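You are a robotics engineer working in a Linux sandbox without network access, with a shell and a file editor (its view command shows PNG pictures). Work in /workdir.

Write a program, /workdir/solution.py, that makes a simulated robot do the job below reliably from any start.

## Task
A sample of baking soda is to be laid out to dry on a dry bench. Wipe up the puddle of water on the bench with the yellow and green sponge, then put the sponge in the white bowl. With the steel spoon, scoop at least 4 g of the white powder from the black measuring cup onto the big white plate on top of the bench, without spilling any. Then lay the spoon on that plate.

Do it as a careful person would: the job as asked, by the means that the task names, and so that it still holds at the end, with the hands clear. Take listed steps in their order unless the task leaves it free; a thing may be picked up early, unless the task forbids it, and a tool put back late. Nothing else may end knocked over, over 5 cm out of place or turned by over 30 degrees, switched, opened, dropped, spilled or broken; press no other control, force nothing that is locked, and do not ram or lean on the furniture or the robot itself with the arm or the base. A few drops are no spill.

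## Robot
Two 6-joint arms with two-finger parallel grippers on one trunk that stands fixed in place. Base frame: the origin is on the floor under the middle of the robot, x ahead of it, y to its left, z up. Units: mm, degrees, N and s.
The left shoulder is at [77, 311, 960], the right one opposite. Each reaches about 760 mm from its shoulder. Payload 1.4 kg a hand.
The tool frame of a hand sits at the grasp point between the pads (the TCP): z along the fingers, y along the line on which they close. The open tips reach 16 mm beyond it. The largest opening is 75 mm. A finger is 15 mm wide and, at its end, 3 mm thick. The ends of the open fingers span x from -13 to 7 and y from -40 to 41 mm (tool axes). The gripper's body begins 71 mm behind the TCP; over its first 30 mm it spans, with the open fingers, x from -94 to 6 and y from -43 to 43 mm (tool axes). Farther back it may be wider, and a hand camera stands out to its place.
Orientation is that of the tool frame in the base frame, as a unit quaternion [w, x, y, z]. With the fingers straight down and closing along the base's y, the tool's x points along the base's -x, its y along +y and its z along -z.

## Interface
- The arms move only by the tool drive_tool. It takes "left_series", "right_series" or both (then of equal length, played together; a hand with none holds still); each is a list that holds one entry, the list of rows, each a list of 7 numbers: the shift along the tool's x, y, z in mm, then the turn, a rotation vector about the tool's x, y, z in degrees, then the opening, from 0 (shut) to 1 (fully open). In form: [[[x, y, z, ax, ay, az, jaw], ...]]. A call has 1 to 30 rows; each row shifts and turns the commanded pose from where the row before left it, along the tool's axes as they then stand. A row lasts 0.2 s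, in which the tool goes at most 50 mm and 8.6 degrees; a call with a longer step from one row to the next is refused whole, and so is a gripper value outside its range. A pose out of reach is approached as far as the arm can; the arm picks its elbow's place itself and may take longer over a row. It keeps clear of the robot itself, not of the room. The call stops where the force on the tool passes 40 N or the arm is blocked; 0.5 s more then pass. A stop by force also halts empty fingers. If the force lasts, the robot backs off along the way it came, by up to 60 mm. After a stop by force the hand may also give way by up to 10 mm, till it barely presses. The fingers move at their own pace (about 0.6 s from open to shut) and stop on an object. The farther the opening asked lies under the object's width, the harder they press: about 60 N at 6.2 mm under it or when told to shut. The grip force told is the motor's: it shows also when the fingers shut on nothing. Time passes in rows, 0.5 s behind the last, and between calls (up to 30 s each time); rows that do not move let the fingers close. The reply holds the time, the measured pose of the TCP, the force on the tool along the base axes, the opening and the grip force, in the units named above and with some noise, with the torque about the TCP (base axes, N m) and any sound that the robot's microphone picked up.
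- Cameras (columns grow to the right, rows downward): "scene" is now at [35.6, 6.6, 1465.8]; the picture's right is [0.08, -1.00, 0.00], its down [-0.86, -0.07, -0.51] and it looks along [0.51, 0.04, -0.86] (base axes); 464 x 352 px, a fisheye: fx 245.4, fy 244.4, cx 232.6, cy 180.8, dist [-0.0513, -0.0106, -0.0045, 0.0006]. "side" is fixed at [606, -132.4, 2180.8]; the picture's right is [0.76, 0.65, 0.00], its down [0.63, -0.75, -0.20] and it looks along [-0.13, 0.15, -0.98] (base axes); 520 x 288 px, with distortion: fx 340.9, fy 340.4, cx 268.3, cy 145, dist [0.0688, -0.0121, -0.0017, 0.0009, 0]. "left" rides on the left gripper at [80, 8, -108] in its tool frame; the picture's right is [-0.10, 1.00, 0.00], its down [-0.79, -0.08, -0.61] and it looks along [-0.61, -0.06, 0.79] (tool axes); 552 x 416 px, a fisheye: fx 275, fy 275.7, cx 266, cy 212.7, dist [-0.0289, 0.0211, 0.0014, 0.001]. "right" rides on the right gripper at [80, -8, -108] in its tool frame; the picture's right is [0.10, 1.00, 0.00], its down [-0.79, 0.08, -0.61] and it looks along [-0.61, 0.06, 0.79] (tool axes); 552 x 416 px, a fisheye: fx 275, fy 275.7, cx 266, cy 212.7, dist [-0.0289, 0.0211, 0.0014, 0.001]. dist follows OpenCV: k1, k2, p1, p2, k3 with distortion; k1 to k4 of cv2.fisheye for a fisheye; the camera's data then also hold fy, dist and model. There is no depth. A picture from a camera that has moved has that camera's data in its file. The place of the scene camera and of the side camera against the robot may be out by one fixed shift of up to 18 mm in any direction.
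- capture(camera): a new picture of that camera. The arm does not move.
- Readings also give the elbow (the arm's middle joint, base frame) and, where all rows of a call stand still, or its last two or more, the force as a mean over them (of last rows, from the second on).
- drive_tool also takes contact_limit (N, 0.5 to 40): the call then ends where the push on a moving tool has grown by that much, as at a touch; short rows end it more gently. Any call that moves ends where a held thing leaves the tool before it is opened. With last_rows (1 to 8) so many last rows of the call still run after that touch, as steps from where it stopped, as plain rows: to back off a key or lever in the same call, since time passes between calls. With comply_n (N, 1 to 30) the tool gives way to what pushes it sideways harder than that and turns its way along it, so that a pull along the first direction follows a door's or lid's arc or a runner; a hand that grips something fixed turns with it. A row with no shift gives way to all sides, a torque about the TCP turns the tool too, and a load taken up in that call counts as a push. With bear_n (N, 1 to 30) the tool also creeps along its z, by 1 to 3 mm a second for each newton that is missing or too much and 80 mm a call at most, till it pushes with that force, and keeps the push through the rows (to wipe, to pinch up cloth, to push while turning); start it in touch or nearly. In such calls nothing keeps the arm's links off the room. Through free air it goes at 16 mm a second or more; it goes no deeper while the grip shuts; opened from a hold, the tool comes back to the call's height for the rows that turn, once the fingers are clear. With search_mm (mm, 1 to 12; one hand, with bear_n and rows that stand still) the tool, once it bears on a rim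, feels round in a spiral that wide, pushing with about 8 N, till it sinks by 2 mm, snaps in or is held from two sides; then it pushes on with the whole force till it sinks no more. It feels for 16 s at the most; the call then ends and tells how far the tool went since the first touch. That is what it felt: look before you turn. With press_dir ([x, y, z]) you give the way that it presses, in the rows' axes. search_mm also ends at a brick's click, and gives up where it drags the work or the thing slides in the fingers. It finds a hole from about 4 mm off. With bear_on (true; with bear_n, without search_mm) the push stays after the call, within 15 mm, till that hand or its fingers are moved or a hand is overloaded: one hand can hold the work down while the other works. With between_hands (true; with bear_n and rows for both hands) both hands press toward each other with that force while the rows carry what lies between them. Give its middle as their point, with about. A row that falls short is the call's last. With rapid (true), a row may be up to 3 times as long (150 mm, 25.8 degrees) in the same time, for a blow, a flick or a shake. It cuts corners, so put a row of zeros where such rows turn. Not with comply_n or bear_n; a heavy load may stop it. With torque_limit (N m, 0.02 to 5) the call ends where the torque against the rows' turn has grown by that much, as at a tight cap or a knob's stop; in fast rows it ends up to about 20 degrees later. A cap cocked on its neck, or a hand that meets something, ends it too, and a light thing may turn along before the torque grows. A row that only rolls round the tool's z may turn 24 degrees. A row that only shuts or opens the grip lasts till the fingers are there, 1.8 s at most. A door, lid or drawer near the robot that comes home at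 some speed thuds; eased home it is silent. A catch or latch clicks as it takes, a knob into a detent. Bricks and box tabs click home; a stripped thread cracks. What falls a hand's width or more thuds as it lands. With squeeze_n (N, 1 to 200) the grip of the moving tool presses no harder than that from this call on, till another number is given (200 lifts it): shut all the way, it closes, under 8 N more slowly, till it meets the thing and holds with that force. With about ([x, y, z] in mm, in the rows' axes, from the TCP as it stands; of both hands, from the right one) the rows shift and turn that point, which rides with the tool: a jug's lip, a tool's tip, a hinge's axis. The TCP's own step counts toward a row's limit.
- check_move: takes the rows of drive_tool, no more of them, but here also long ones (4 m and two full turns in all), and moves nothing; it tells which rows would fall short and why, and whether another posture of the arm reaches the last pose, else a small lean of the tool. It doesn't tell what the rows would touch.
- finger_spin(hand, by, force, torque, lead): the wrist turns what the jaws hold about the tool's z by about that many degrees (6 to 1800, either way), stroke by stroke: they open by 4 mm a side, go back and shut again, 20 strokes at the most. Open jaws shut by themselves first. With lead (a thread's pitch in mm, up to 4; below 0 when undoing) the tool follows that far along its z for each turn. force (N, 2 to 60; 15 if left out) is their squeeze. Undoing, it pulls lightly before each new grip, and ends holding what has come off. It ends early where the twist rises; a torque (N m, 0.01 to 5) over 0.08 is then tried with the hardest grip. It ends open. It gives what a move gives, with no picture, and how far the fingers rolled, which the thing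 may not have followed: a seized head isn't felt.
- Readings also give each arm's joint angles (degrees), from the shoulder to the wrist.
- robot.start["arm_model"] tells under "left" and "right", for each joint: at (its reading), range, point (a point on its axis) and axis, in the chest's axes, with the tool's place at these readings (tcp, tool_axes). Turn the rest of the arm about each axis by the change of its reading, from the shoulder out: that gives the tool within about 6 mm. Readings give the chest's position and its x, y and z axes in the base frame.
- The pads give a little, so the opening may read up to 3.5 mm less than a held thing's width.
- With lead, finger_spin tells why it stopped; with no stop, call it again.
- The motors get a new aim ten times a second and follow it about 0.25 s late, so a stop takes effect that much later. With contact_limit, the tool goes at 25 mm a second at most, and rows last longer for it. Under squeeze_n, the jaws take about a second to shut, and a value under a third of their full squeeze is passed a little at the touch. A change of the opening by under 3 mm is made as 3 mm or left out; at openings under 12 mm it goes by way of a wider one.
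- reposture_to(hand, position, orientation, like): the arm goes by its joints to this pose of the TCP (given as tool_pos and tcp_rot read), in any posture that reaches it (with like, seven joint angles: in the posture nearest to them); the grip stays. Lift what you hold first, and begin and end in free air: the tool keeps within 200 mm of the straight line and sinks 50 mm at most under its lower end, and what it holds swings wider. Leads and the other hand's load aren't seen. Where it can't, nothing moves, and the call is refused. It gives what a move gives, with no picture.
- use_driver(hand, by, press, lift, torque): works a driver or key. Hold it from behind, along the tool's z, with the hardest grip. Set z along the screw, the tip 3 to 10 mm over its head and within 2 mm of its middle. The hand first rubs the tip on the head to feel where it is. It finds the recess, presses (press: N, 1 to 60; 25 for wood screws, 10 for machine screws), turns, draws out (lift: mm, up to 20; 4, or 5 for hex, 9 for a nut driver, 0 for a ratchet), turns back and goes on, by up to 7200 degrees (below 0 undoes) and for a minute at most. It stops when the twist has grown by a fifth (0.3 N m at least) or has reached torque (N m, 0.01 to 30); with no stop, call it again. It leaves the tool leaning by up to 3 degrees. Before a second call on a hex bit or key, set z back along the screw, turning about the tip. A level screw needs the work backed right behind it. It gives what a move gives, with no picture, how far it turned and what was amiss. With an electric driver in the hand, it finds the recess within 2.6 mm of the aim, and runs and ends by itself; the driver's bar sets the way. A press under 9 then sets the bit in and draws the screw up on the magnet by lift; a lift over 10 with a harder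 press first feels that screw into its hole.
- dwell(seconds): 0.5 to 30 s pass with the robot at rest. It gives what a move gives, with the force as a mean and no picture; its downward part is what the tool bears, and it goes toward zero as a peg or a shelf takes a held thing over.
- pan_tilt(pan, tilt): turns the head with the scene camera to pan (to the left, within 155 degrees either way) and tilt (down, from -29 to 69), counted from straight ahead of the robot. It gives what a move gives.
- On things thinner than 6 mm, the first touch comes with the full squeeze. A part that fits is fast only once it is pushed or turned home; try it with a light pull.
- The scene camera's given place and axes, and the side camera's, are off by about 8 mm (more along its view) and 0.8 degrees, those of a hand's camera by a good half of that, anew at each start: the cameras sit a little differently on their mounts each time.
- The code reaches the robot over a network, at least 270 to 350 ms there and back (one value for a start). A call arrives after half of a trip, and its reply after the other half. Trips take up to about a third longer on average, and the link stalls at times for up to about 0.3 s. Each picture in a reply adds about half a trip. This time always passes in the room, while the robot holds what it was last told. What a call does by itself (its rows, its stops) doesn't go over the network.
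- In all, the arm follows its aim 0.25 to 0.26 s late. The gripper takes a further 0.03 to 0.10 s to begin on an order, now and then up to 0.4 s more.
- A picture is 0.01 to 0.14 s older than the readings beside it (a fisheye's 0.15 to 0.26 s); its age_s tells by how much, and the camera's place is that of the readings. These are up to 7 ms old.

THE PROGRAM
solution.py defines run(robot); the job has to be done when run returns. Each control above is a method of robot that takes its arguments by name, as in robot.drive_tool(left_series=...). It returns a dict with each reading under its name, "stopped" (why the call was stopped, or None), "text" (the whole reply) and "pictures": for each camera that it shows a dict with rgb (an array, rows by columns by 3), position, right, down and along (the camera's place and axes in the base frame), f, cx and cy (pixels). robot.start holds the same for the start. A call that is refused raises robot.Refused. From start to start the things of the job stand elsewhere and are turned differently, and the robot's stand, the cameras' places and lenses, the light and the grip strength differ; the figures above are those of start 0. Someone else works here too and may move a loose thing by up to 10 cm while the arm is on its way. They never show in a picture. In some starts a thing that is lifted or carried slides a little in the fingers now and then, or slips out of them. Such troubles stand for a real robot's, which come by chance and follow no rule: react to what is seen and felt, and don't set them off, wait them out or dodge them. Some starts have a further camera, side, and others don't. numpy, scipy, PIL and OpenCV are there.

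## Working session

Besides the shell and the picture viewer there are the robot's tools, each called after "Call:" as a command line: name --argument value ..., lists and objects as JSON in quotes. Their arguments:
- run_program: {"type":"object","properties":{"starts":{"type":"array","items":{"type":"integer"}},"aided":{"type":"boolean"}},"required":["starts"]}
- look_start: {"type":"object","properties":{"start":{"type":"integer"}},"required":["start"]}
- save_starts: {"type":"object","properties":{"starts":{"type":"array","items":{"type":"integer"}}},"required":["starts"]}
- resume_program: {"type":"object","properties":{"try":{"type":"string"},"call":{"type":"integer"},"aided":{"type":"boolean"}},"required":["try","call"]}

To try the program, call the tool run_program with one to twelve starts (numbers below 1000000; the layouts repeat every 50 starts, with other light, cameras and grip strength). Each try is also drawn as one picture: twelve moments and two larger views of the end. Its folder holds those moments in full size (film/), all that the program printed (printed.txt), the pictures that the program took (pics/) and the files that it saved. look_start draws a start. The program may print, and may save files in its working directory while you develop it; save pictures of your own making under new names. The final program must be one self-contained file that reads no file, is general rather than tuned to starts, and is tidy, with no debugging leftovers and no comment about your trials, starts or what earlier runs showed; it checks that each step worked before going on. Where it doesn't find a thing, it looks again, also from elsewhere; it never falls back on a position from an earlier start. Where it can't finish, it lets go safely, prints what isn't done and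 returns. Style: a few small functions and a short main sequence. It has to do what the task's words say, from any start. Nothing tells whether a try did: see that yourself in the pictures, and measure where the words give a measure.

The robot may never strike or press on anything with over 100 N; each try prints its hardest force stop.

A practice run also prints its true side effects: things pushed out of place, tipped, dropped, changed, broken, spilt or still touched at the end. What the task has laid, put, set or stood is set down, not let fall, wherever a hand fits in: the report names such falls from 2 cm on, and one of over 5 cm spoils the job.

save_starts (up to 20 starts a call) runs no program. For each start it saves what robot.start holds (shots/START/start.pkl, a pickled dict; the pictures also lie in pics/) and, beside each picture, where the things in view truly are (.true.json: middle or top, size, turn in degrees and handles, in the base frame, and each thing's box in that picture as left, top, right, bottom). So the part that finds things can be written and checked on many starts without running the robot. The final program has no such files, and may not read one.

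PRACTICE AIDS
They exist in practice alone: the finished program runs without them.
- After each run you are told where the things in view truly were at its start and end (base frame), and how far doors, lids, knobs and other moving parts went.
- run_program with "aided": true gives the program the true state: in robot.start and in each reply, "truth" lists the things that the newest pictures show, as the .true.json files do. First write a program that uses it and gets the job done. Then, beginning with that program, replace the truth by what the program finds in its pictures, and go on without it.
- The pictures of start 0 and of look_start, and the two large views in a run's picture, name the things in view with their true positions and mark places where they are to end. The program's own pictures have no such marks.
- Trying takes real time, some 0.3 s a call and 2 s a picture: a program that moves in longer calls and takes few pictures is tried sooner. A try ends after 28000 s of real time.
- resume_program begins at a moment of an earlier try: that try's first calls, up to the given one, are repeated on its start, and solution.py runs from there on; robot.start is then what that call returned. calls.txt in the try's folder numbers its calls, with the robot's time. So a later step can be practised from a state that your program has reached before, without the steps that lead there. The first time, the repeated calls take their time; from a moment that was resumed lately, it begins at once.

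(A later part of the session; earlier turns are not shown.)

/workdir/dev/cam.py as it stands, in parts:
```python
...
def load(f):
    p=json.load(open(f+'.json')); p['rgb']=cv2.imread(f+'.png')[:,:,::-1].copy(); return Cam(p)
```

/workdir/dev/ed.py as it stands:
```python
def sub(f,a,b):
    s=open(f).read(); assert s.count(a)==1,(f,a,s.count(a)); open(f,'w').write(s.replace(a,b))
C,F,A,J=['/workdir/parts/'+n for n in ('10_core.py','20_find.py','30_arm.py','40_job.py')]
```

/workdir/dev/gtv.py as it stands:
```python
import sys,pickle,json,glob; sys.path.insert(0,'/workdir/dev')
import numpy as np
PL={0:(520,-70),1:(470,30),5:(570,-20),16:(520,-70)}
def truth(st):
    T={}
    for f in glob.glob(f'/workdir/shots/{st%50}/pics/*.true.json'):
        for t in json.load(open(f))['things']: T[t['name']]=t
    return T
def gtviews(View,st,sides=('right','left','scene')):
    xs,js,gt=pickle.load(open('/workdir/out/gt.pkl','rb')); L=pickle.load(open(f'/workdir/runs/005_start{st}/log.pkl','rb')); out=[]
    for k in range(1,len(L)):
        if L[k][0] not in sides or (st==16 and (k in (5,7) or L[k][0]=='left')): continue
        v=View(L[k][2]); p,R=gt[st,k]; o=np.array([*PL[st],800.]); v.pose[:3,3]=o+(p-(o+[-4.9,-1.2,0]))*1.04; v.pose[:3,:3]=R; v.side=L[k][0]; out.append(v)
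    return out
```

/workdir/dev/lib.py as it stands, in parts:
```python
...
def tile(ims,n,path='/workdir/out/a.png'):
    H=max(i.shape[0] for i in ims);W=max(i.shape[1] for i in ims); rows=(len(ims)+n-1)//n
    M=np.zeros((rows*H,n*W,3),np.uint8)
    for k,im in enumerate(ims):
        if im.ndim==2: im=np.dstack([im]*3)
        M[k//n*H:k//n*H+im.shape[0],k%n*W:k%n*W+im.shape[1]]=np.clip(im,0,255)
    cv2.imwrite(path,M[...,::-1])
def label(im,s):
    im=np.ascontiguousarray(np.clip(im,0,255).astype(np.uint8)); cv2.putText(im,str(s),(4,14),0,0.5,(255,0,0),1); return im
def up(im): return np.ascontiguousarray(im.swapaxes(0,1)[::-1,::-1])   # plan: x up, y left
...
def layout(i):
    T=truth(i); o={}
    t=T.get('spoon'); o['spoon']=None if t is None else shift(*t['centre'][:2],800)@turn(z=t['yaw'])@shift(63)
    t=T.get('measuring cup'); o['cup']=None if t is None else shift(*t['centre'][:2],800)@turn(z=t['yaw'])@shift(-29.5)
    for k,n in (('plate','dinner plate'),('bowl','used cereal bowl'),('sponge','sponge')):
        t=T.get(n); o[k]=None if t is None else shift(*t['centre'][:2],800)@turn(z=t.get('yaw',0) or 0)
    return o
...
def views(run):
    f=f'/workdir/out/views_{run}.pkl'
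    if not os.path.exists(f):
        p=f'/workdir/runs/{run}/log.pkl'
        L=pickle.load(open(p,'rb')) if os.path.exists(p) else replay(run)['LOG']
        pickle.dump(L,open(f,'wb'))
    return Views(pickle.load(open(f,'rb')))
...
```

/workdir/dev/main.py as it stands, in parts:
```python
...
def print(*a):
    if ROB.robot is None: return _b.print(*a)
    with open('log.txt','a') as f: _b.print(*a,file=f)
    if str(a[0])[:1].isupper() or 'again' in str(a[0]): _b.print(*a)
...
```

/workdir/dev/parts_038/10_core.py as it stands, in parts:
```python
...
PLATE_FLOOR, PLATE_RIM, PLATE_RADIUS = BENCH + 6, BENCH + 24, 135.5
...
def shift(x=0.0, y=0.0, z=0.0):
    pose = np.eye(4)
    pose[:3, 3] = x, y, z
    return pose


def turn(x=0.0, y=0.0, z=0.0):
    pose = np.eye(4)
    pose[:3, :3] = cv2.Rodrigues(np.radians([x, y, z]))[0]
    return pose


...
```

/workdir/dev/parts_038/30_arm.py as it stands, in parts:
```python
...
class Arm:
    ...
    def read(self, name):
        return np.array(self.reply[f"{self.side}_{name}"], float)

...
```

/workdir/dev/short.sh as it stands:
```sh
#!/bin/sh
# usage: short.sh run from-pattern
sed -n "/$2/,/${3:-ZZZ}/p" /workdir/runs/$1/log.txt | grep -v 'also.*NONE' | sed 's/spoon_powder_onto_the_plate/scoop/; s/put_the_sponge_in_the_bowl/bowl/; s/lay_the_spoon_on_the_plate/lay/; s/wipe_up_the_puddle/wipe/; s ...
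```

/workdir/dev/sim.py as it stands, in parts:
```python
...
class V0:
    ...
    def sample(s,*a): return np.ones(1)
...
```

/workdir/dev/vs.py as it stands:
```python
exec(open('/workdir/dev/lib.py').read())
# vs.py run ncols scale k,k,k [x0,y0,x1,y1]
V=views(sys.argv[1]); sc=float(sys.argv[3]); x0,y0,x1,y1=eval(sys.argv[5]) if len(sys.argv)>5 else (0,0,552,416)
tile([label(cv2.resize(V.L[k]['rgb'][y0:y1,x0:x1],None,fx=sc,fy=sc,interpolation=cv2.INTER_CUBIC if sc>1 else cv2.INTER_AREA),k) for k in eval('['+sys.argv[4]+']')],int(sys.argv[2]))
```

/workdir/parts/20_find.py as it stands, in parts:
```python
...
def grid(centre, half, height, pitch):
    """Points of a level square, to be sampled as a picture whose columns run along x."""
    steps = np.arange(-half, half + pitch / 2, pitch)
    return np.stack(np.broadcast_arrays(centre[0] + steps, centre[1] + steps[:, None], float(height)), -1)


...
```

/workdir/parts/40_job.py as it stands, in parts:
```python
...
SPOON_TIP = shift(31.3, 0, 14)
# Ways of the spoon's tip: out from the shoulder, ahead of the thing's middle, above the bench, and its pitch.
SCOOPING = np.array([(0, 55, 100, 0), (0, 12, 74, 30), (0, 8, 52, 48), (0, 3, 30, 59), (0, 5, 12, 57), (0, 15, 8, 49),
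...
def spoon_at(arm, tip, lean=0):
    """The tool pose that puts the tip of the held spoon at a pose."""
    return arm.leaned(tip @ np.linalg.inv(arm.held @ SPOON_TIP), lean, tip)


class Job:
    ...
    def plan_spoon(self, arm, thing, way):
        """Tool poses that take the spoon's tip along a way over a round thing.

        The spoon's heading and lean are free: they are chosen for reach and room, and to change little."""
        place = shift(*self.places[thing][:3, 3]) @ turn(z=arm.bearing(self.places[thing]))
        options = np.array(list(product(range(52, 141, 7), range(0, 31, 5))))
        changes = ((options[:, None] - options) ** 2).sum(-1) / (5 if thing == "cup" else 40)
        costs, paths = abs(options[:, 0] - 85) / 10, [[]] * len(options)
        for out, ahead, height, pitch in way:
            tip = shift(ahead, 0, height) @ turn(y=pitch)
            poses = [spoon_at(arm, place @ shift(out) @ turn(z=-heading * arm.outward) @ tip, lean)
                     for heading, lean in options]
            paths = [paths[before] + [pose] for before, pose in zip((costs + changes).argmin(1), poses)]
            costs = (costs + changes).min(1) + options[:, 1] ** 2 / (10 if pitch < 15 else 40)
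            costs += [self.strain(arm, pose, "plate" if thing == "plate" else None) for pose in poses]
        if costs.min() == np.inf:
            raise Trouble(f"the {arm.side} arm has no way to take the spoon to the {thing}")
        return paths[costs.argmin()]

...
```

Call:
run_program --starts '[169,205,203,207,228,226,294,209,243,258,298,229]'

```text
start 169: the program ran to its end; ended at 338 s after 132 calls; force stops 0; side effects: none; picture: runs/044_start169/film.png
truly, at the start (base frame, mm): sponge middle [474.0, 129.0, 816.0]; used cereal bowl middle [620.0, 130.0, 834.0], turned -90.0 degrees; spoon middle [280.0, -150.0, 809.0], turned -90.0 degrees; measuring cup middle [318.0, -340.0, 828.0], turned -117.0 degrees; dinner plate middle [470.0, -70.0, 812.0], turned -90.0 degrees; cutlery basket middle [396.0, 746.0, 833.0], turned 0.0 degrees
truly, at the end (base frame, mm): sponge middle [621.0, 128.0, 841.0]; used cereal bowl middle [620.0, 130.0, 834.0], turned -90.0 degrees; spoon middle [447.0, -119.0, 823.0], turned 116.0 degrees; measuring cup middle [318.0, -340.0, 828.0], turned -117.0 degrees; dinner plate middle [470.0, -70.0, 812.0], turned -90.0 degrees; used mug middle [350.0, -718.0, 847.0], turned -90.0 degrees; right bench drawer middle [440.0, -513.0, 674.0], slid to 0.0 (shut 0.0, open 420.0); cutlery basket middle [396.0, 746.0, 833.0], turned 0.0 degrees
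truly, parts that move: right bench drawer slides from 0 (shut) to 420 (open) mm: 0 at the start, 0 to 0 on the way, 0 at the end; left bench drawer slides from 0 (shut) to 420 (open) mm: 0 at the start, 0 to 0 on the way, 0 at the end; spray bottle trigger turns from 0 (shut) to 20 (open) degrees: -0 at the start, -0 to -0 on the way, -0 at the end; detergent flap release slides from 0 (shut) to 3 (open) mm: -0 at the start, -0 to -0 on the way, -0 at the end; kitchen scale tare button slides from 0 (shut) to 2 (open) mm: -0 at the start, -0 to -0 on the way, -0 at the end
About 23 g of powder are on the plate.
The job is done.

start 205: the program ran to its end; ended at 342 s after 130 calls; force stops 0; side effects: none; picture: runs/044_start205/film.png
truly, at the start (base frame, mm): sponge middle [552.0, 188.0, 816.0]; used cereal bowl middle [716.0, 229.0, 834.0], turned -102.0 degrees; spoon middle [370.0, -75.0, 809.0], turned -85.0 degrees; measuring cup middle [488.0, -218.0, 828.0], turned 2.0 degrees; dinner plate middle [570.0, -20.0, 812.0], turned -90.0 degrees; left bench drawer middle [540.0, 182.0, 674.0], slid to 0.0 (shut 0.0, open 420.0)
truly, at the end (base frame, mm): sponge middle [724.0, 226.0, 842.0]; used cereal bowl middle [716.0, 229.0, 834.0], turned -102.0 degrees; spoon middle [525.0, -63.0, 824.0], turned 90.0 degrees; measuring cup middle [488.0, -218.0, 828.0], turned 2.0 degrees; dinner plate middle [570.0, -20.0, 812.0], turned -90.0 degrees; used mug middle [450.0, -668.0, 847.0], turned -90.0 degrees; right bench drawer middle [540.0, -463.0, 674.0], slid to 0.0 (shut 0.0, open 420.0)
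truly, parts that move: left bench drawer slides from 0 (shut) to 420 (open) mm: 0 at the start, 0 to 0 on the way, 0 at the end; right bench drawer slides from 0 (shut) to 420 (open) mm: 0 at the start, 0 to 0 on the way, 0 at the end; spray bottle trigger turns from 0 (shut) to 20 (open) degrees: -0 at the start, -0 to -0 on the way, -0 at the end; kitchen scale tare button slides from 0 (shut) to 2 (open) mm: -0 at the start, -0 to -0 on the way, -0 at the end
About 16 g of powder are on the plate.
The job is done.

start 203: the program ran to its end; ended at 304 s after 117 calls; force stops 0; side effects: none; picture: runs/044_start203/film.png
truly, at the start (base frame, mm): sponge middle [489.0, 198.0, 816.0]; used cereal bowl middle [670.0, 180.0, 834.0], turned -90.0 degrees; spoon middle [309.0, -199.0, 809.0], turned 94.0 degrees; measuring cup middle [448.0, -260.0, 828.0], turned -167.0 degrees; dinner plate middle [520.0, -20.0, 812.0], turned -90.0 degrees; cutlery basket middle [446.0, 796.0, 833.0], turned 0.0 degrees
truly, at the end (base frame, mm): sponge middle [675.0, 179.0, 841.0]; used cereal bowl middle [670.0, 180.0, 834.0], turned -90.0 degrees; spoon middle [491.0, -68.0, 823.0], turned 105.0 degrees; measuring cup middle [448.0, -260.0, 828.0], turned -167.0 degrees; dinner plate middle [520.0, -20.0, 812.0], turned -90.0 degrees; used mug middle [400.0, -668.0, 847.0], turned -90.0 degrees; right bench drawer middle [490.0, -463.0, 674.0], slid to 0.0 (shut 0.0, open 420.0)
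truly, parts that move: right bench drawer slides from 0 (shut) to 420 (open) mm: 0 at the start, 0 to 0 on the way, 0 at the end; left bench drawer slides from 0 (shut) to 420 (open) mm: 0 at the start, 0 to 0 on the way, 0 at the end; spray bottle trigger turns from 0 (shut) to 20 (open) degrees: -0 at the start, -0 to -0 on the way, -0 at the end; kitchen scale tare button slides from 0 (shut) to 2 (open) mm: -0 at the start, -0 to -0 on the way, -0 at the end
About 10 g of powder are on the plate.
The job is done.

start 207: the program ran to its end; ended at 301 s after 118 calls; force stops 0; side effects: none; picture: runs/044_start207/film.png
truly, at the start (base frame, mm): sponge middle [501.0, 216.0, 816.0]; used cereal bowl middle [674.0, 239.0, 834.0], turned -6.0 degrees; spoon middle [319.0, -167.0, 809.0], turned 102.0 degrees; measuring cup middle [485.0, -270.0, 828.0], turned -32.0 degrees; dinner plate middle [520.0, -20.0, 812.0], turned -90.0 degrees; cutlery basket middle [446.0, 796.0, 833.0], turned 0.0 degrees
truly, at the end (base frame, mm): sponge middle [680.0, 238.0, 841.0]; used cereal bowl middle [674.0, 239.0, 834.0], turned -6.0 degrees; spoon middle [492.0, -69.0, 823.0], turned 104.0 degrees; measuring cup middle [485.0, -270.0, 828.0], turned -32.0 degrees; dinner plate middle [520.0, -20.0, 812.0], turned -90.0 degrees; used mug middle [400.0, -668.0, 847.0], turned -90.0 degrees; right bench drawer middle [490.0, -463.0, 674.0], slid to 0.0 (shut 0.0, open 420.0)
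truly, parts that move: right bench drawer slides from 0 (shut) to 420 (open) mm: 0 at the start, 0 to 0 on the way, 0 at the end; left bench drawer slides from 0 (shut) to 420 (open) mm: 0 at the start, 0 to 0 on the way, 0 at the end; kitchen scale tare button slides from 0 (shut) to 2 (open) mm: -0 at the start, -0 to -0 on the way, -0 at the end
About 14 g of powder are on the plate.
The job is done.

start 228: the program ran to its end; ended at 311 s after 118 calls; force stops 0; side effects: none; picture: runs/044_start228/film.png
truly, at the start (base frame, mm): sponge middle [451.0, 255.0, 816.0]; used cereal bowl middle [620.0, 130.0, 834.0], turned -90.0 degrees; spoon middle [285.0, -77.0, 809.0], turned -89.0 degrees; measuring cup middle [478.0, -299.0, 828.0], turned 16.0 degrees; dinner plate middle [470.0, -70.0, 812.0], turned -90.0 degrees; cutlery basket middle [396.0, 746.0, 833.0], turned 0.0 degrees; left bench drawer middle [440.0, 132.0, 674.0], slid to 0.0 (shut 0.0, open 420.0)
truly, at the end (base frame, mm): sponge middle [624.0, 127.0, 841.0]; used cereal bowl middle [620.0, 130.0, 834.0], turned -90.0 degrees; spoon middle [450.0, -125.0, 823.0], turned 115.0 degrees; measuring cup middle [478.0, -300.0, 828.0], turned 17.0 degrees; dinner plate middle [470.0, -70.0, 812.0], turned -90.0 degrees; used mug middle [350.0, -718.0, 847.0], turned -90.0 degrees; right bench drawer middle [440.0, -513.0, 674.0], slid to 0.0 (shut 0.0, open 420.0); cutlery basket middle [396.0, 746.0, 833.0], turned 0.0 degrees
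truly, parts that move: left bench drawer slides from 0 (shut) to 420 (open) mm: 0 at the start, 0 to 0 on the way, 0 at the end; right bench drawer slides from 0 (shut) to 420 (open) mm: 0 at the start, 0 to 0 on the way, 0 at the end; spray bottle trigger turns from 0 (shut) to 20 (open) degrees: -0 at the start, -0 to -0 on the way, -0 at the end; kitchen scale tare button slides from 0 (shut) to 2 (open) mm: -0 at the start, -0 to -0 on the way, -0 at the end
About 16 g of powder are on the plate.
The job is done.

start 226: the program ran to its end; ended at 325 s after 118 calls; force stops 0; side effects: none; picture: runs/044_start226/film.png
truly, at the start (base frame, mm): sponge middle [480.0, 296.0, 816.0]; used cereal bowl middle [700.0, 294.0, 834.0], turned -92.0 degrees; spoon middle [343.0, -99.0, 809.0], turned -91.0 degrees; measuring cup middle [385.0, -285.0, 828.0], turned -93.0 degrees; dinner plate middle [520.0, -20.0, 812.0], turned -90.0 degrees; cutlery basket middle [446.0, 796.0, 833.0], turned 0.0 degrees
truly, at the end (base frame, mm): sponge middle [708.0, 293.0, 842.0]; used cereal bowl middle [700.0, 294.0, 834.0], turned -91.0 degrees; spoon middle [493.0, -67.0, 823.0], turned 111.0 degrees; measuring cup middle [385.0, -285.0, 828.0], turned -93.0 degrees; dinner plate middle [520.0, -20.0, 812.0], turned -90.0 degrees; used mug middle [400.0, -668.0, 847.0], turned -90.0 degrees; right bench drawer middle [490.0, -463.0, 674.0], slid to 0.0 (shut 0.0, open 420.0)
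truly, parts that move: right bench drawer slides from 0 (shut) to 420 (open) mm: 0 at the start, 0 to 0 on the way, 0 at the end; left bench drawer slides from 0 (shut) to 420 (open) mm: 0 at the start, 0 to 0 on the way, 0 at the end; spray bottle trigger turns from 0 (shut) to 20 (open) degrees: -0 at the start, -0 to -0 on the way, -0 at the end; kitchen scale tare button slides from 0 (shut) to 2 (open) mm: -0 at the start, -0 to -0 on the way, -0 at the end
About 15 g of powder are on the plate.
The job is done.

start 294: the program ran to its end; ended at 350 s after 130 calls; force stops 0; side effects: none; picture: runs/044_start294/film.png
truly, at the start (base frame, mm): sponge middle [451.0, 186.0, 816.0]; used cereal bowl middle [634.0, 320.0, 834.0], turned -11.0 degrees; spoon middle [262.0, -81.0, 809.0], turned -76.0 degrees; measuring cup middle [328.0, -270.0, 828.0], turned -173.0 degrees; dinner plate middle [470.0, -20.0, 812.0], turned -90.0 degrees; cutlery basket middle [396.0, 796.0, 833.0], turned 0.0 degrees
truly, at the end (base frame, mm): sponge middle [635.0, 320.0, 840.0]; used cereal bowl middle [634.0, 320.0, 834.0], turned -11.0 degrees; spoon middle [451.0, -65.0, 822.0], turned 123.0 degrees; measuring cup middle [328.0, -270.0, 828.0], turned -173.0 degrees; dinner plate middle [470.0, -20.0, 812.0], turned -90.0 degrees; used mug middle [350.0, -668.0, 847.0], turned -90.0 degrees; right bench drawer middle [440.0, -463.0, 674.0], slid to 0.0 (shut 0.0, open 420.0); cutlery basket middle [396.0, 796.0, 833.0], turned 0.0 degrees; left bench drawer middle [441.0, 182.0, 674.0], slid to 0.0 (shut 0.0, open 420.0)
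truly, parts that move: right bench drawer slides from 0 (shut) to 420 (open) mm: 0 at the start, 0 to 0 on the way, 0 at the end; left bench drawer slides from 0 (shut) to 420 (open) mm: 0 at the start, 0 to 0 on the way, 0 at the end; spray bottle trigger turns from 0 (shut) to 20 (open) degrees: -0 at the start, -0 to -0 on the way, -0 at the end; kitchen scale tare button slides from 0 (shut) to 2 (open) mm: -0 at the start, -0 to -0 on the way, -0 at the end
About 13 g of powder are on the plate.
The job is done.

start 209: the program ran to its end; ended at 372 s after 136 calls; force stops 0; side effects: none; picture: runs/044_start209/film.png
truly, at the start (base frame, mm): sponge middle [546.0, 172.0, 816.0]; used cereal bowl middle [720.0, 130.0, 834.0], turned -90.0 degrees; spoon middle [372.0, -78.0, 809.0], turned -100.0 degrees; measuring cup middle [490.0, -305.0, 828.0], turned -87.0 degrees; dinner plate middle [570.0, -70.0, 812.0], turned -90.0 degrees; cutlery basket middle [496.0, 746.0, 833.0], turned 0.0 degrees
truly, at the end (base frame, mm): sponge middle [728.0, 125.0, 842.0]; used cereal bowl middle [720.0, 130.0, 834.0], turned -90.0 degrees; spoon middle [545.0, -112.0, 822.0], turned 111.0 degrees; measuring cup middle [490.0, -305.0, 828.0], turned -87.0 degrees; dinner plate middle [570.0, -70.0, 812.0], turned -90.0 degrees; used mug middle [450.0, -718.0, 847.0], turned -90.0 degrees; right bench drawer middle [540.0, -513.0, 674.0], slid to 0.0 (shut 0.0, open 420.0)
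truly, parts that move: right bench drawer slides from 0 (shut) to 420 (open) mm: 0 at the start, 0 to 0 on the way, 0 at the end; left bench drawer slides from 0 (shut) to 420 (open) mm: 0 at the start, 0 to 0 on the way, 0 at the end; spray bottle trigger turns from 0 (shut) to 20 (open) degrees: -0 at the start, -0 to -0 on the way, -0 at the end; kitchen scale tare button slides from 0 (shut) to 2 (open) mm: -0 at the start, -0 to -0 on the way, -0 at the end
About 19 g of powder are on the plate.
The job is done.

start 243: the program ran to its end; ended at 307 s after 120 calls; force stops 0; side effects: none; picture: runs/044_start243/film.png
truly, at the start (base frame, mm): sponge middle [459.0, 315.0, 816.0]; used cereal bowl middle [639.0, 243.0, 834.0], turned 161.0 degrees; spoon middle [350.0, -152.0, 809.0], turned 86.0 degrees; measuring cup middle [509.0, -261.0, 828.0], turned -53.0 degrees; dinner plate middle [527.0, -4.0, 812.0], turned 89.0 degrees; cutlery basket middle [446.0, 796.0, 833.0], turned 0.0 degrees
truly, at the end (base frame, mm): sponge middle [643.0, 241.0, 841.0]; used cereal bowl middle [639.0, 243.0, 834.0], turned 161.0 degrees; spoon middle [496.0, -52.0, 823.0], turned 99.0 degrees; measuring cup middle [509.0, -261.0, 828.0], turned -53.0 degrees; dinner plate middle [527.0, -4.0, 812.0], turned 89.0 degrees; used mug middle [400.0, -668.0, 847.0], turned -90.0 degrees; right bench drawer middle [490.0, -463.0, 674.0], slid to 0.0 (shut 0.0, open 420.0)
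truly, parts that move: right bench drawer slides from 0 (shut) to 420 (open) mm: 0 at the start, 0 to 0 on the way, 0 at the end; left bench drawer slides from 0 (shut) to 420 (open) mm: 0 at the start, 0 to 0 on the way, 0 at the end; spray bottle trigger turns from 0 (shut) to 20 (open) degrees: -0 at the start, -0 to -0 on the way, -0 at the end; kitchen scale tare button slides from 0 (shut) to 2 (open) mm: -0 at the start, -0 to -0 on the way, -0 at the end
About 11 g of powder are on the plate.
The job is done.

start 258: the program ran to its end; ended at 354 s after 136 calls; force stops 0; side effects: none; picture: runs/044_start258/film.png
truly, at the start (base frame, mm): sponge middle [453.0, 206.0, 816.0]; used cereal bowl middle [620.0, 180.0, 834.0], turned -90.0 degrees; spoon middle [252.0, -177.0, 809.0], turned 93.0 degrees; measuring cup middle [468.0, -281.0, 828.0], turned -97.0 degrees; dinner plate middle [470.0, -20.0, 812.0], turned -90.0 degrees; cutlery basket middle [396.0, 796.0, 833.0], turned 0.0 degrees
truly, at the end (base frame, mm): sponge middle [625.0, 177.0, 841.0]; used cereal bowl middle [620.0, 180.0, 834.0], turned -90.0 degrees; spoon middle [450.0, -68.0, 823.0], turned 122.0 degrees; measuring cup middle [468.0, -281.0, 828.0], turned -97.0 degrees; dinner plate middle [470.0, -20.0, 812.0], turned -90.0 degrees; used mug middle [350.0, -668.0, 847.0], turned -90.0 degrees; right bench drawer middle [440.0, -463.0, 674.0], slid to 0.0 (shut 0.0, open 420.0); cutlery basket middle [396.0, 796.0, 833.0], turned 0.0 degrees
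truly, parts that move: right bench drawer slides from 0 (shut) to 420 (open) mm: 0 at the start, 0 to 0 on the way, 0 at the end; left bench drawer slides from 0 (shut) to 420 (open) mm: 0 at the start, 0 to 0 on the way, 0 at the end; spray bottle trigger turns from 0 (shut) to 20 (open) degrees: -0 at the start, -0 to -0 on the way, -0 at the end; kitchen scale tare button slides from 0 (shut) to 2 (open) mm: -0 at the start, -0 to -0 on the way, -0 at the end
About 10 g of powder are on the plate.
The job is done.

start 298: the program ran to its end; ended at 310 s after 118 calls; force stops 0; side effects: none; picture: runs/044_start298/film.png
truly, at the start (base frame, mm): sponge middle [500.0, 364.0, 816.0]; used cereal bowl middle [670.0, 180.0, 834.0], turned -90.0 degrees; spoon middle [330.0, -100.0, 809.0], turned -90.0 degrees; measuring cup middle [468.0, -281.0, 828.0], turned -17.0 degrees; dinner plate middle [520.0, -20.0, 812.0], turned -90.0 degrees; left bench drawer middle [491.0, 182.0, 674.0], slid to 0.0 (shut 0.0, open 420.0)
truly, at the end (base frame, mm): sponge middle [675.0, 178.0, 841.0]; used cereal bowl middle [670.0, 180.0, 834.0], turned -90.0 degrees; spoon middle [492.0, -70.0, 823.0], turned 105.0 degrees; measuring cup middle [468.0, -281.0, 828.0], turned -17.0 degrees; dinner plate middle [520.0, -20.0, 812.0], turned -90.0 degrees; used mug middle [400.0, -668.0, 847.0], turned -90.0 degrees; right bench drawer middle [490.0, -463.0, 674.0], slid to 0.0 (shut 0.0, open 420.0)
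truly, parts that move: left bench drawer slides from 0 (shut) to 420 (open) mm: 0 at the start, 0 to 0 on the way, 0 at the end; right bench drawer slides from 0 (shut) to 420 (open) mm: 0 at the start, 0 to 0 on the way, 0 at the end; spray bottle trigger turns from 0 (shut) to 20 (open) degrees: -0 at the start, -0 to -0 on the way, -0 at the end; detergent flap release slides from 0 (shut) to 3 (open) mm: -0 at the start, -0 to -0 on the way, -0 at the end; kitchen scale tare button slides from 0 (shut) to 2 (open) mm: -0 at the start, -0 to -0 on the way, -0 at the end
About 9 g of powder are on the plate.
The job is done.

start 229: the program ran to its end; ended at 339 s after 124 calls; force stops 0; side effects: none; picture: runs/044_start229/film.png
truly, at the start (base frame, mm): sponge middle [551.0, 292.0, 816.0]; used cereal bowl middle [720.0, 230.0, 834.0], turned -90.0 degrees; spoon middle [378.0, -81.0, 809.0], turned -75.0 degrees; measuring cup middle [523.0, -241.0, 828.0], turned -97.0 degrees; dinner plate middle [570.0, 30.0, 812.0], turned -90.0 degrees
truly, at the end (base frame, mm): sponge middle [729.0, 228.0, 843.0]; used cereal bowl middle [720.0, 230.0, 834.0], turned -90.0 degrees; spoon middle [532.0, -20.0, 824.0], turned 85.0 degrees; measuring cup middle [523.0, -241.0, 828.0], turned -97.0 degrees; dinner plate middle [570.0, 30.0, 812.0], turned -90.0 degrees; used mug middle [450.0, -618.0, 847.0], turned -90.0 degrees; right bench drawer middle [540.0, -413.0, 674.0], slid to 0.0 (shut 0.0, open 420.0)
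truly, parts that move: right bench drawer slides from 0 (shut) to 420 (open) mm: 0 at the start, 0 to 0 on the way, 0 at the end; left bench drawer slides from 0 (shut) to 420 (open) mm: 0 at the start, 0 to 0 on the way, 0 at the end; spray bottle trigger turns from 0 (shut) to 20 (open) degrees: -0 at the start, -0 to -0 on the way, -0 at the end; kitchen scale tare button slides from 0 (shut) to 2 (open) mm: -0 at the start, -0 to -0 on the way, -0 at the end
About 11 g of powder are on the plate.
The job is done.
```

```bash
cd /workdir && cp -r parts dev/parts_044; for r in runs/044_*; do echo "$(basename $r): $(grep -E 'water view|dry\?|inhand|Trying|NONE' $r/log.txt | grep -v also | sed 's/  */ /g' | cut -c1-60 | tr '\n' ';')"; done; ls runs/044_start169/film; cat dev/heaps.py
```

```text
044_start169:  water view HEAD; water view HEAD; dry? True 0.0 [0.4 1.5 2.2 2.7]; inhand view 15 0.96 [-1.4 -1. -0.1 -0.5 0.1 -0.9] along -78;
044_start203:  water view hand; water view hand; dry? True 0.0 [0. 1.5 2.3 2.5]; inhand view 15 0.96 [ 1.7 -0.1 -3.4 -0.9 2. -0.6] along -82;
044_start205:  water view HEAD; water view HEAD; dry? True 0.0 [1.1 2.6 3.2 3.8]; inhand view 15 1.0 [ 0.8 0.3 -2.3 -0. 4. -0.3] along -81;
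044_start207:  water view hand; water view hand; dry? True 0.0 [0. 0.9 1.7 2. ]; inhand view 15 0.9 [ 3.6 -1.3 -2.6 -0.3 -2.2 -0.3] along -8;
044_start209:  water view hand; water view hand; dry? True 0.0 [0. 0.7 1. 1.2]; find spoon view 14 [400.8 -84.4 800. -68. ] 0.14 0.0 NONE; find spoon view 15 [ 402.8 -52.4 800. -104. ] 0.67 0.0 NONE; inhand view 18 0.97 [ 1.8 -0.1 2.5 -0.4 -2. -0.2] along -82;
044_start226:  water view hand; water view hand; dry? True 0.0 [0. 1.4 2.4 2.9]; inhand view 15 0.98 [-1.9 2. -0.3 0.3 2.4 0.8] along -78;
044_start228:  water view hand; water view hand; dry? True 0.0 [0.1 0.9 1.2 1.5]; inhand view 15 1.0 [-7.5 -0.8 -8.6 0.5 9.3 0.2] along -72;
044_start229:  water view hand; water view hand; dry? True 0.01 [0. 1.7 2.3 2.6]; inhand view 15 0.99 [ 2.2 -1.1 0.5 -2.4 0.6 -1.4] along -81;
044_start243:  water view hand; water view hand; dry? True 0.01 [0. 1.4 2.4 2.7]; inhand view 16 0.99 [ 3.8 -1.6 -1.7 -2.3 0.3 -1. ] along -8;
044_start258:  water view hand; water view hand; dry? True 0.0 [0. 1.3 2.4 2.9]; find spoon view 15 [ 269.9 -167.9 800. 136. ] 0.17 0.0 NONE; inhand view 20 0.95 [ 4.1 -2.2 -3.8 -0.1 3.1 -0.3] along -8;
044_start294:  water view hand; water view hand; dry? True 0.01 [0. 1.3 1.6 1.7]; find spoon view 14 [294.1 -80.6 800. -48. ] 0.23 0.0 NONE; inhand view 18 0.97 [-1.3 1.4 3.1 -0.2 -1.8 -0.3] along -78;
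044_start298:  water view hand; water view hand; dry? True 0.04 [0. 1.1 1.9 2.4]; inhand view 15 1.0 [-0.2 -1.5 0.6 -0.2 2.7 -0.4] along -79;
00_0s.png
01_19s.png
02_38s.png
03_57s.png
04_76s.png
05_99s.png
06_123s.png
07_147s.png
08_182s.png
09_237s.png
10_293s.png
11_338s.png
exec(open('/workdir/dev/lib.py').read())
import re,inspect
src=open('/workdir/parts/20_find.py').read(); a=src.index('def powder_grams'); b=src.index('def spoon_on_plate')
exec(src[a:b].replace('def powder_grams','def powder_mask').replace('.sum() / 4 * GRAMS_PER_MM2',''))
cols=[]
for run in sorted(os.path.basename(r) for a in sys.argv[1:] for r in glob.glob('/workdir/runs/'+a+'*')):
    V=views(run); log=open(f'/workdir/runs/{run}/log.txt').read()
    m=re.findall(r'find plate view (\d+) \[\s*(\S+)\s+(\S+).*\nAbout',log)
    if not m: print(run,'none'); continue
    k=int(m[-1][0]); P=shift(float(m[-1][1]),float(m[-1][2]),800); v=V[k]
    held=re.findall(r'spoon_powder/approach.*\n\s+find plate view (\d+).*\n(?!About)',log)
    A=powder_mask(v,P); im=v.sample(grid(P[:2,3],75,PLATE_FLOOR+4,.5)); im[A^ndimage.binary_erosion(A)]=(255,0,0)
    S=200
    cols.append([label(cv2.resize(up(im),(S,S)),f'{run[-3:]} {A.sum()/4*GRAMS_PER_MM2:.0f} g'),cv2.resize(V.L[int(held[-1])]['rgb'][:120,215:335],(S,S),interpolation=cv2.INTER_CUBIC),
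      cv2.resize(up(V[len(V)-1].sample(grid(P[:2,3],150,PLATE_FLOOR+4,1))),(S,S),interpolation=cv2.INTER_AREA)])
n=min(6,len(cols)); out=[]
for i in range(0,len(cols),n):
    for r in range(3): out+=[c[r] for c in cols[i:i+n]]+[np.zeros((S,S,3))]*(n-len(cols[i:i+n]))
tile(out,n)
```

```bash
cd /workdir && cat > dev/ends.py <<'EOF'
exec(open('/workdir/dev/lib.py').read())
import re
# for each try: puddle before, the same place after, sponge in bowl, plate at the end
cols=[];S=130
for run in sorted(os.path.basename(r) for a in sys.argv[1:] for r in glob.glob('/workdir/runs/'+a+'*')):
    V=views(run); log=open(f'/workdir/runs/{run}/log.txt').read()
    m=re.findall(r'find plate view (\d+) \[\s*(\S+)\s+(\S+).*OK',log); P=shift(float(m[-1][1]),float(m[-1][2]),800)
    g=re.findall(r'green view (\d+)',log); b=re.findall(r'find bowl view (\d+) \[\s*(\S+)\s+(\S+).*OK',log)
    F=sorted(glob.glob(f'/workdir/runs/{run}/film/*.png')); f0,f1=[cv2.imread(f)[...,::-1] for f in (F[0],F[-1])]
    if not cols: print(f0.shape)
    cols.append([label(cv2.resize(up(V[len(V)-1].sample(grid(P[:2,3],150,PLATE_FLOOR+4,1))),(2*S,2*S),interpolation=cv2.INTER_AREA),run[9:])])
tile([c[0] for c in cols],6)
EOF
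python3 dev/ends.py 044
```

```text
(400, 640, 3)
```

View /workdir/out/a.png

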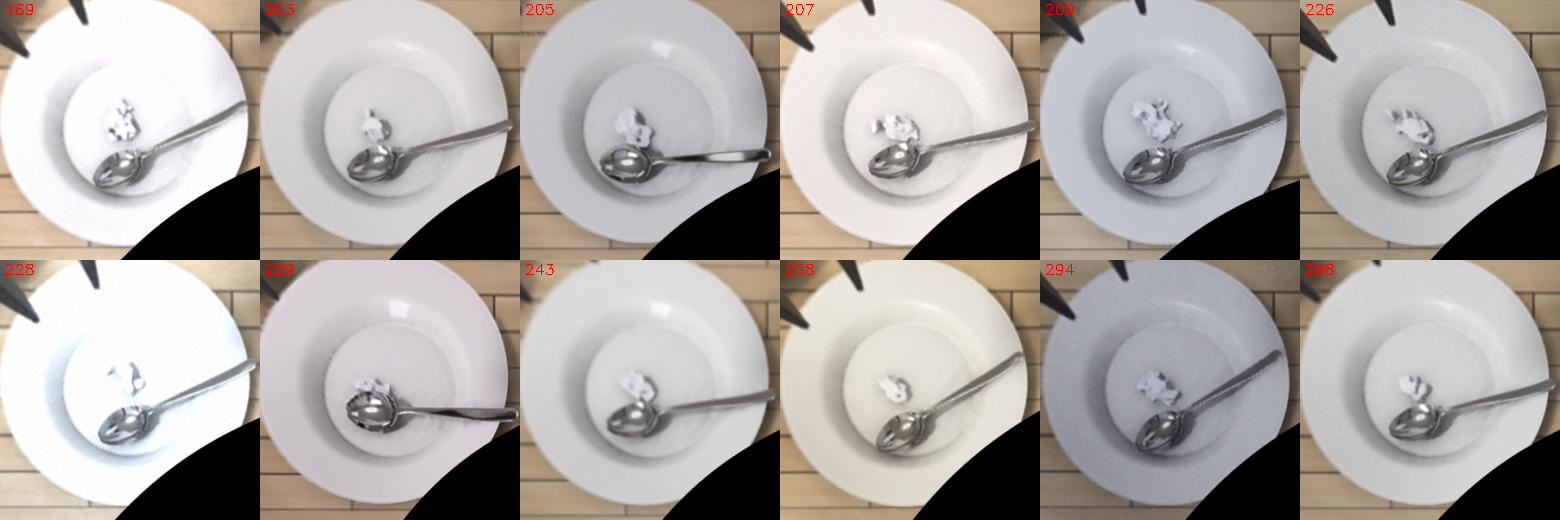

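View /workdir/runs/044_start169/film.png

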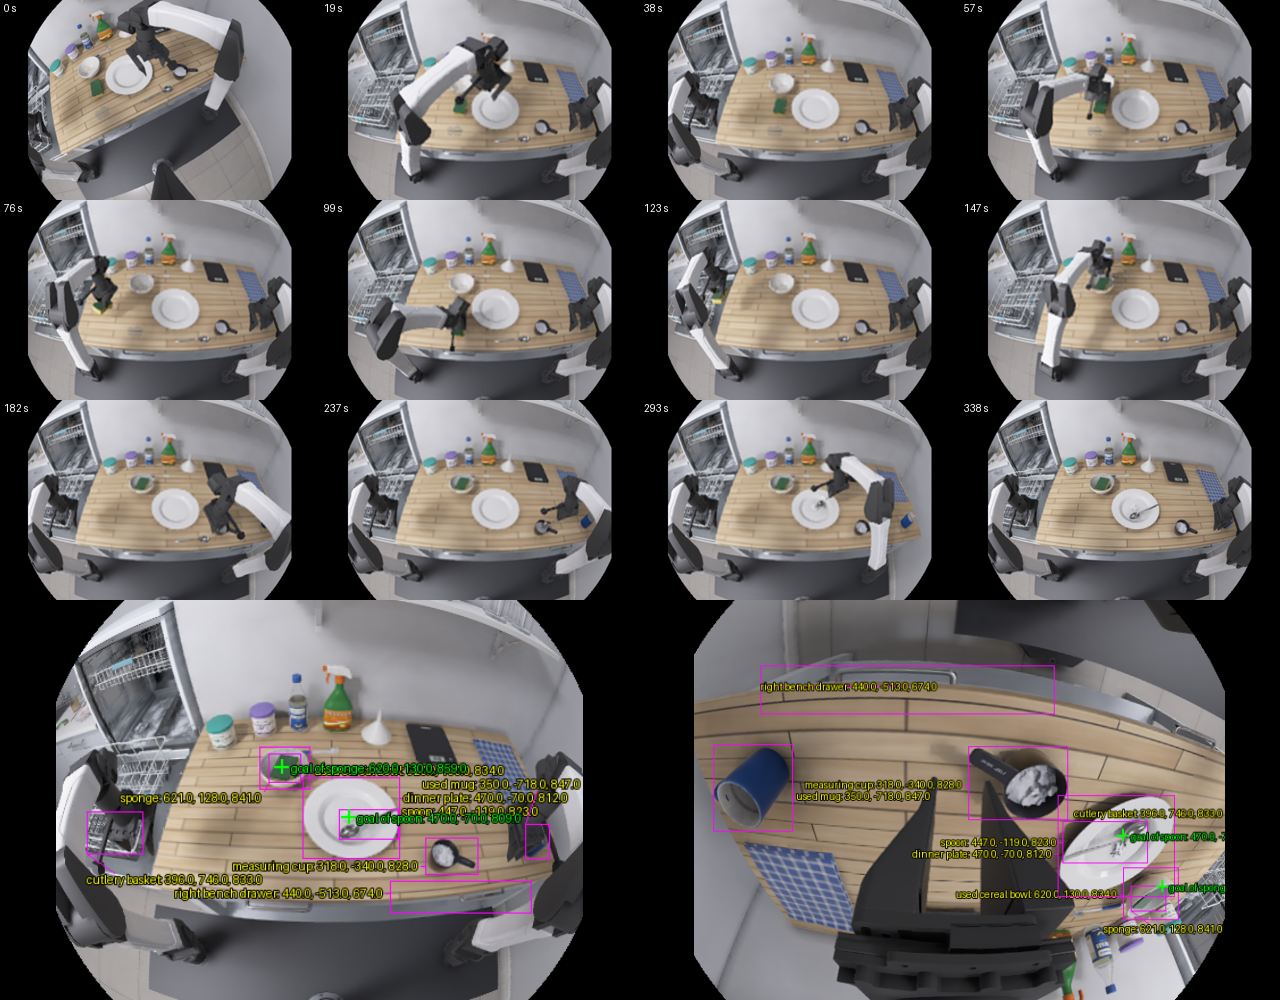

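```bash
cd /workdir && bash dev/short.sh 044_start209 "find spoon" "inhand" | head -30; python3 dev/vs.py 044_start209 4 0.7 13,14,15,16
```

```text
 find spoon view 13 [ 356.8 -142.4 800. -99.7] 0.76 1.0 OK
[71] 171s pick_up/approach r [371. -64. 868.] miss [ 0. -1. 2.] F [-4. -4. -0.] gap 30.0 
 also plate view 14 [565.8 -71. 800. 1.2] 0.74 0.94 OK
 find spoon view 14 [400.8 -84.4 800. -68. ] 0.14 0.0 NONE
[74] 179s pick_up/approach/locate/look_at r [ 357. -142. 959.] miss [ 1. 0. -1.] F [3. 2. 1.] gap 30.0 
 also plate view 15 [566.1 -73.4 800. 1.8] 0.54 0.76 OK
 also cup view 15 [ 481.9 -279.2 800. -86.7] 0.76 1.0 OK
 find spoon view 15 [ 402.8 -52.4 800. -104. ] 0.67 0.0 NONE
[77] 185s oach/locate/leads/survey/look_round/park l [ 248. 426. 1002.] miss [-2. -0. 2.] F [ 0. -0. -0.] gap 69.7 
[79] 190s oach/locate/leads/survey/look_round/park r [ 250. -425. 1000.] miss [-0. 1. 0.] F [ 3. -1. 2.] gap 30.0 
[83] 199s pick_up/approach/locate/look_at r [399. -63. 960.] miss [2. 1. 1.] F [-5. -4. -2.] gap 30.0 
 also plate view 16 [566.7 -70.7 800. -0.9] 0.74 1.0 OK
 also cup view 16 [ 483.3 -276.4 800. -85.5] 0.72 1.0 OK
 find spoon view 16 [ 402.9 -52.3 800. -102.6] 0.71 1.0 OK
[86] 207s pick_up/approach r [418. 26. 862.] miss [-2. 0. -3.] F [6. 4. 0.] gap 30.0 
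[88] 211s pick_up/approach r [419. 26. 861.] miss [-2. 0. -3.] F [4. 5. 0.] gap 30.0 
 also plate view 17 [570.9 -70.4 800. 0.5] 0.58 0.97 OK
 find spoon view 17 [ 402.1 -48.8 800. -102.7] 0.63 1.0 OK
[91] 218s pick_up r [419. 29. 820.] miss [-1. 0. 3.] F [ 0. -0. 1.] gap 30.0 
[95] 226s pick_up r [419. 30. 861.] miss [-1. 0. -3.] F [ 0. 0. -2.] gap 8.4 
[98] 238s scoop/sight_spoon r [ 515. -508. 899.] miss [-2. -1. -3.] F [ 4. -2. 0.] gap 8.4 
 inhand view 18 0.97 [ 1.8 -0.1 2.5 -0.4 -2. -0.2] along -82
```

View /workdir/out/a.png

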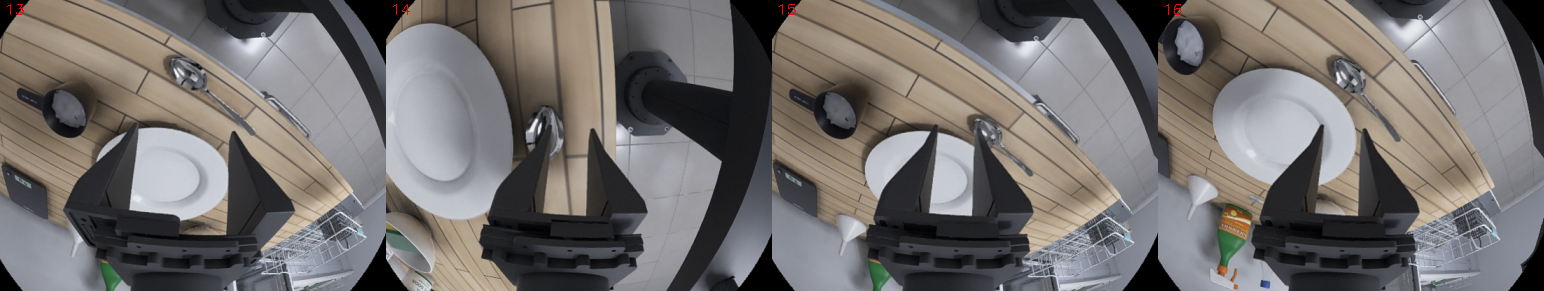

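```bash
cd /workdir && cat > dev/e.py <<'EOF'
exec(open('/workdir/dev/ed.py').read())
sub(J,'''        for out, ahead, height, pitch in way:
            tip = shift(ahead, 0, height) @ turn(y=pitch)
            poses = [spoon_at(arm, place @ shift(out) @ turn(z=-heading * arm.outward) @ tip, lean)
                     for heading, lean in options]
''','''        for aside, ahead, height, pitch in way:
            tip = shift(ahead, aside * arm.outward, height) @ turn(y=pitch)
            poses = [spoon_at(arm, place @ turn(z=-heading * arm.outward) @ tip, lean) for heading, lean in options]
''')
sub(J,"# Ways of the spoon's tip: out from the shoulder, ahead of the thing's middle, above the bench, and its pitch.",
"# Ways of the spoon's tip: beside a thing's middle (away from the robot), ahead of it, above the bench; its pitch.")
EOF
python3 dev/e.py; sed -n 40,80p dev/sim.py | cut -c1-260; (python3 dev/sim.py "range(0,25)" > /tmp/a0 & python3 dev/sim.py "range(25,50)" > /tmp/a1; wait); cat /tmp/a0 /tmp/a1 | grep -v "ok \[\] {'pick_up': [0-9]*} "
```

```text
            if arm.load:
                ld=apply(p@arm.held,BULKS[arm.load])
                if inner or ph in('pick_up','sight_spoon','locate'): note('held '+ph+inner[:1],min(J.clearance(ld),ld[:,2].min()-800+16))
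                pts=np.vstack([pts,ld])
            for nm,cx,rad,top in sim.others:
                note(nm,np.hypot(np.maximum(np.linalg.norm(pts[:,:2]-cx,axis=1)-rad,0),np.maximum(pts[:,2]-top,0)).min()-15)
            if arm.load=='spoon':
                note('handle '+ph+inner[:1],J.clearance(apply(p@arm.held,THINGS['spoon'][0][THINGS['spoon'][0][:,0]<-110]),'plate' if ph=='lay_spoon' and not inner else None)-5)
                if ph=='lay_spoon' and not inner: note('layroll',20-abs(np.degrees(np.arcsin((p@arm.held)[2,1]))))
                if ph=='spoon_powder' and not inner and (p@arm.held)[2,0]>-.4: note('tiproll',20-abs(np.degrees(np.arcsin((p@arm.held)[2,1]))))
            if arm.load=='spoon' and ph=='spoon_powder' and inner:
                sp=p@arm.held; note('roll',25-abs(np.degrees(np.arcsin(sp[2,1]))))
    return old,drive
Arm.FRICTION=np.zeros(6)
WERR=float(os.environ.get('WERR',0)); MIRROR=int(os.environ.get('MIRROR',0))
def solve0(a,p):
    e=a.errors; a.errors=0*e; a.LEAST_BEND=0; j=a.solve(p,-0.5); a.errors=e; del a.LEAST_BEND; return j
Arm.solve0=solve0
_init=Arm.__init__
def init(a,*k): _init(a,*k); a.errors[3]=WERR
Arm.__init__=init
class V0:
    pose=np.eye(4)
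    tones={'green':0}
    wood=clear=1
    def sample(s,*a): return np.ones(1)
def trial(i,o,pud):
    global find,find_puddle,spoon_in_hand,powder_grams,spoon_on_plate,sponge_in_bowl
    powder_grams=lambda *a: 9; spoon_on_plate=sponge_in_bowl=lambda *a: True
    sim=Sim(i,o); old,Arm.drive=follow_hook(sim)
    Arm.look=lambda s,**k: V0()
    find=lambda v,t,n,r=0: o[t]; find_puddle=lambda *a: pud; spoon_in_hand=lambda v,t,h: (h,1.)
    def survey(job,things,pan=0):
        sim.job=job
        for a in job.arms:
            if not a.load: job.park(a)
        job.places.update(o); job.places['puddle']=shift(*pud.mean(0))
    Job.survey=survey; Job.is_dry=lambda s,v: True
    t=time.time(); buf=io.StringIO()
    try:
        with contextlib.redirect_stdout(buf): run(sim)
4 [335. 263.] ok [] {'pick_up': 9, 'spoon_powder': 10} 287 7.2
5 [433. 196.] ok [] {'pick_up': 9, 'bowlwall': 9} 284 7.3
9 [426. 130.] ok [] {'pick_up': 9, 'bowlwall': 5} 286 7.4
10 [388. 189.] ok [] {'pick_up': 9, 'spoon_powder': 10} 289 7.9
11 [431. 207.] ok [] {'pick_up': 9, 'bowlwall': 9} 284 7.9
12 [430. 195.] ok [] {'pick_up': 9, 'bowlwall': 9, 'tiproll': 5} 303 7.9
13 [432. 262.] ok [] {'pick_up': 9, 'tiproll': 4} 299 8.4
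23 [430. 201.] ok [] {'pick_up': 9, 'bowlwall': 9} 294 7.8
24 [431. 186.] ok [] {'pick_up': 9, 'bowlwall': 9} 288 7.0
29 [430. 242.] ok [] {'pick_up': 9, 'bowlwall': 9, 'spoon_powder': 10, 'tiproll': 10} 291 7.9
30 [435. 191.] ok [] {'pick_up': 9, 'bowlwall': 9} 302 7.6
31 [416. 188.] ok [] {'pick_up': 9, 'bowlwall': 9, 'spoon_powder': 10} 290 7.3
35 [419. 228.] ok [] {'tiproll': -5, 'layroll': 6} 293 7.9
40 [424. 197.] ok [] {'pick_up': 9, 'bowlwall': 9, 'tiproll': 10} 298 7.7
41 [430. 195.] ok [] {'pick_up': 9, 'bowlwall': 9} 293 7.5
```

```bash
cd /workdir && cp parts/40_job.py /tmp/j_new.py && cp dev/parts_044/40_job.py parts/40_job.py && python3 dev/sim.py "[12,13,29,35,40]"; cp /tmp/j_new.py parts/40_job.py; python3 - <<'EOF'
exec(open('/workdir/dev/lib.py').read())
for i in (12,13,29,35,40): print(i,layout(i)['plate'][:2,3])
EOF
```

```text
12 [430. 195.] ok [] {'pick_up': 9, 'bowlwall': 9, 'tiproll': 5} 302 7.2
13 [432. 262.] ok [] {'pick_up': 9, 'tiproll': 4} 299 7.4
29 [430. 242.] ok [] {'pick_up': 9, 'bowlwall': 9, 'spoon_powder': 10, 'tiproll': 10} 290 7.1
35 [419. 228.] ok [] {'tiproll': -5, 'layroll': 6} 293 7.2
40 [424. 197.] ok [] {'pick_up': 9, 'bowlwall': 9, 'tiproll': 10} 292 7.2
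12 [570. -20.]
13 [570.  30.]
29 [570.  30.]
35 [570.  30.]
40 [570. -20.]
```

```bash
cd /workdir && ls runs | sed 's/_start.*//' | uniq | tr '\n' ' '; grep -il "truth\|gram" runs/*/printed.txt | head; python3 - <<'EOF'
import json
T=json.load(open('/workdir/shots/200/pics/000_scene.true.json'))
print(json.dumps(T)[:2500])
EOF
```

```text
004 005 006 007 008 009 010 011 012 013 014 015 016 017 018 019 020 021 022 023 024 025 026 027 028 029 030 031 032 033 034 035 036 037 038 044 runs/004_start0/printed.txt
runs/007_start1/printed.txt
runs/007_start5/printed.txt
{"time_s": 0.0, "things": [{"name": "sponge", "centre": [492.0, 246.0, 816.0], "corners": [[538.0, 217.0, 803.0], [501.0, 299.0, 803.0], [446.0, 274.0, 803.0], [483.0, 193.0, 817.0]], "top_z": 832.0, "box": [180, 174, 210, 199]}, {"name": "used cereal bowl", "centre": [648.0, 190.0, 834.0], "size": [150.0, 148.0, 68.0], "yaw": -105.0, "tilt": 0, "foot_top_z": [800.0, 868.0], "box": [199, 131, 241, 166]}, {"name": "spoon", "centre": [330.0, -150.0, 809.0], "size": [189.0, 39.0, 18.0], "yaw": -90.0, "tilt": 0, "foot_top_z": [800.0, 818.0], "handles": [[330.0, -124.0, 808.0]], "box": [277, 242, 338, 262]}, {"name": "measuring cup", "centre": [515.0, -290.0, 828.0], "size": [140.0, 81.0, 55.0], "yaw": -31.0, "tilt": 0, "foot_top_z": [800.0, 855.0], "handles": [[554.0, -313.0, 852.0]], "box": [346, 186, 362, 221]}, {"name": "dinner plate", "centre": [520.0, -70.0, 812.0], "size": [270.0, 266.0, 25.0], "yaw": -90.0, "tilt": 0, "foot_top_z": [800.0, 825.0], "box": [249, 163, 324, 230]}, {"name": "cutlery basket", "centre": [446.0, 746.0, 833.0], "size": [91.0, 210.0, 182.0], "yaw": 0.0, "tilt": 0, "foot_top_z": [741.0, 924.0], "handles": [[446.0, 746.0, 917.0]], "box": [58, 155, 110, 196]}, {"name": "left bench drawer",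 "centre": [490.0, 132.0, 674.0], "handles": [[274.0, 132.0, 709.0]], "moves": "slides", "axis": [-1.0, 0.0, 0.0], "now": 0.0, "shut_open": [0.0, 420.0], "box": [140, 237, 305, 273]}]}
```

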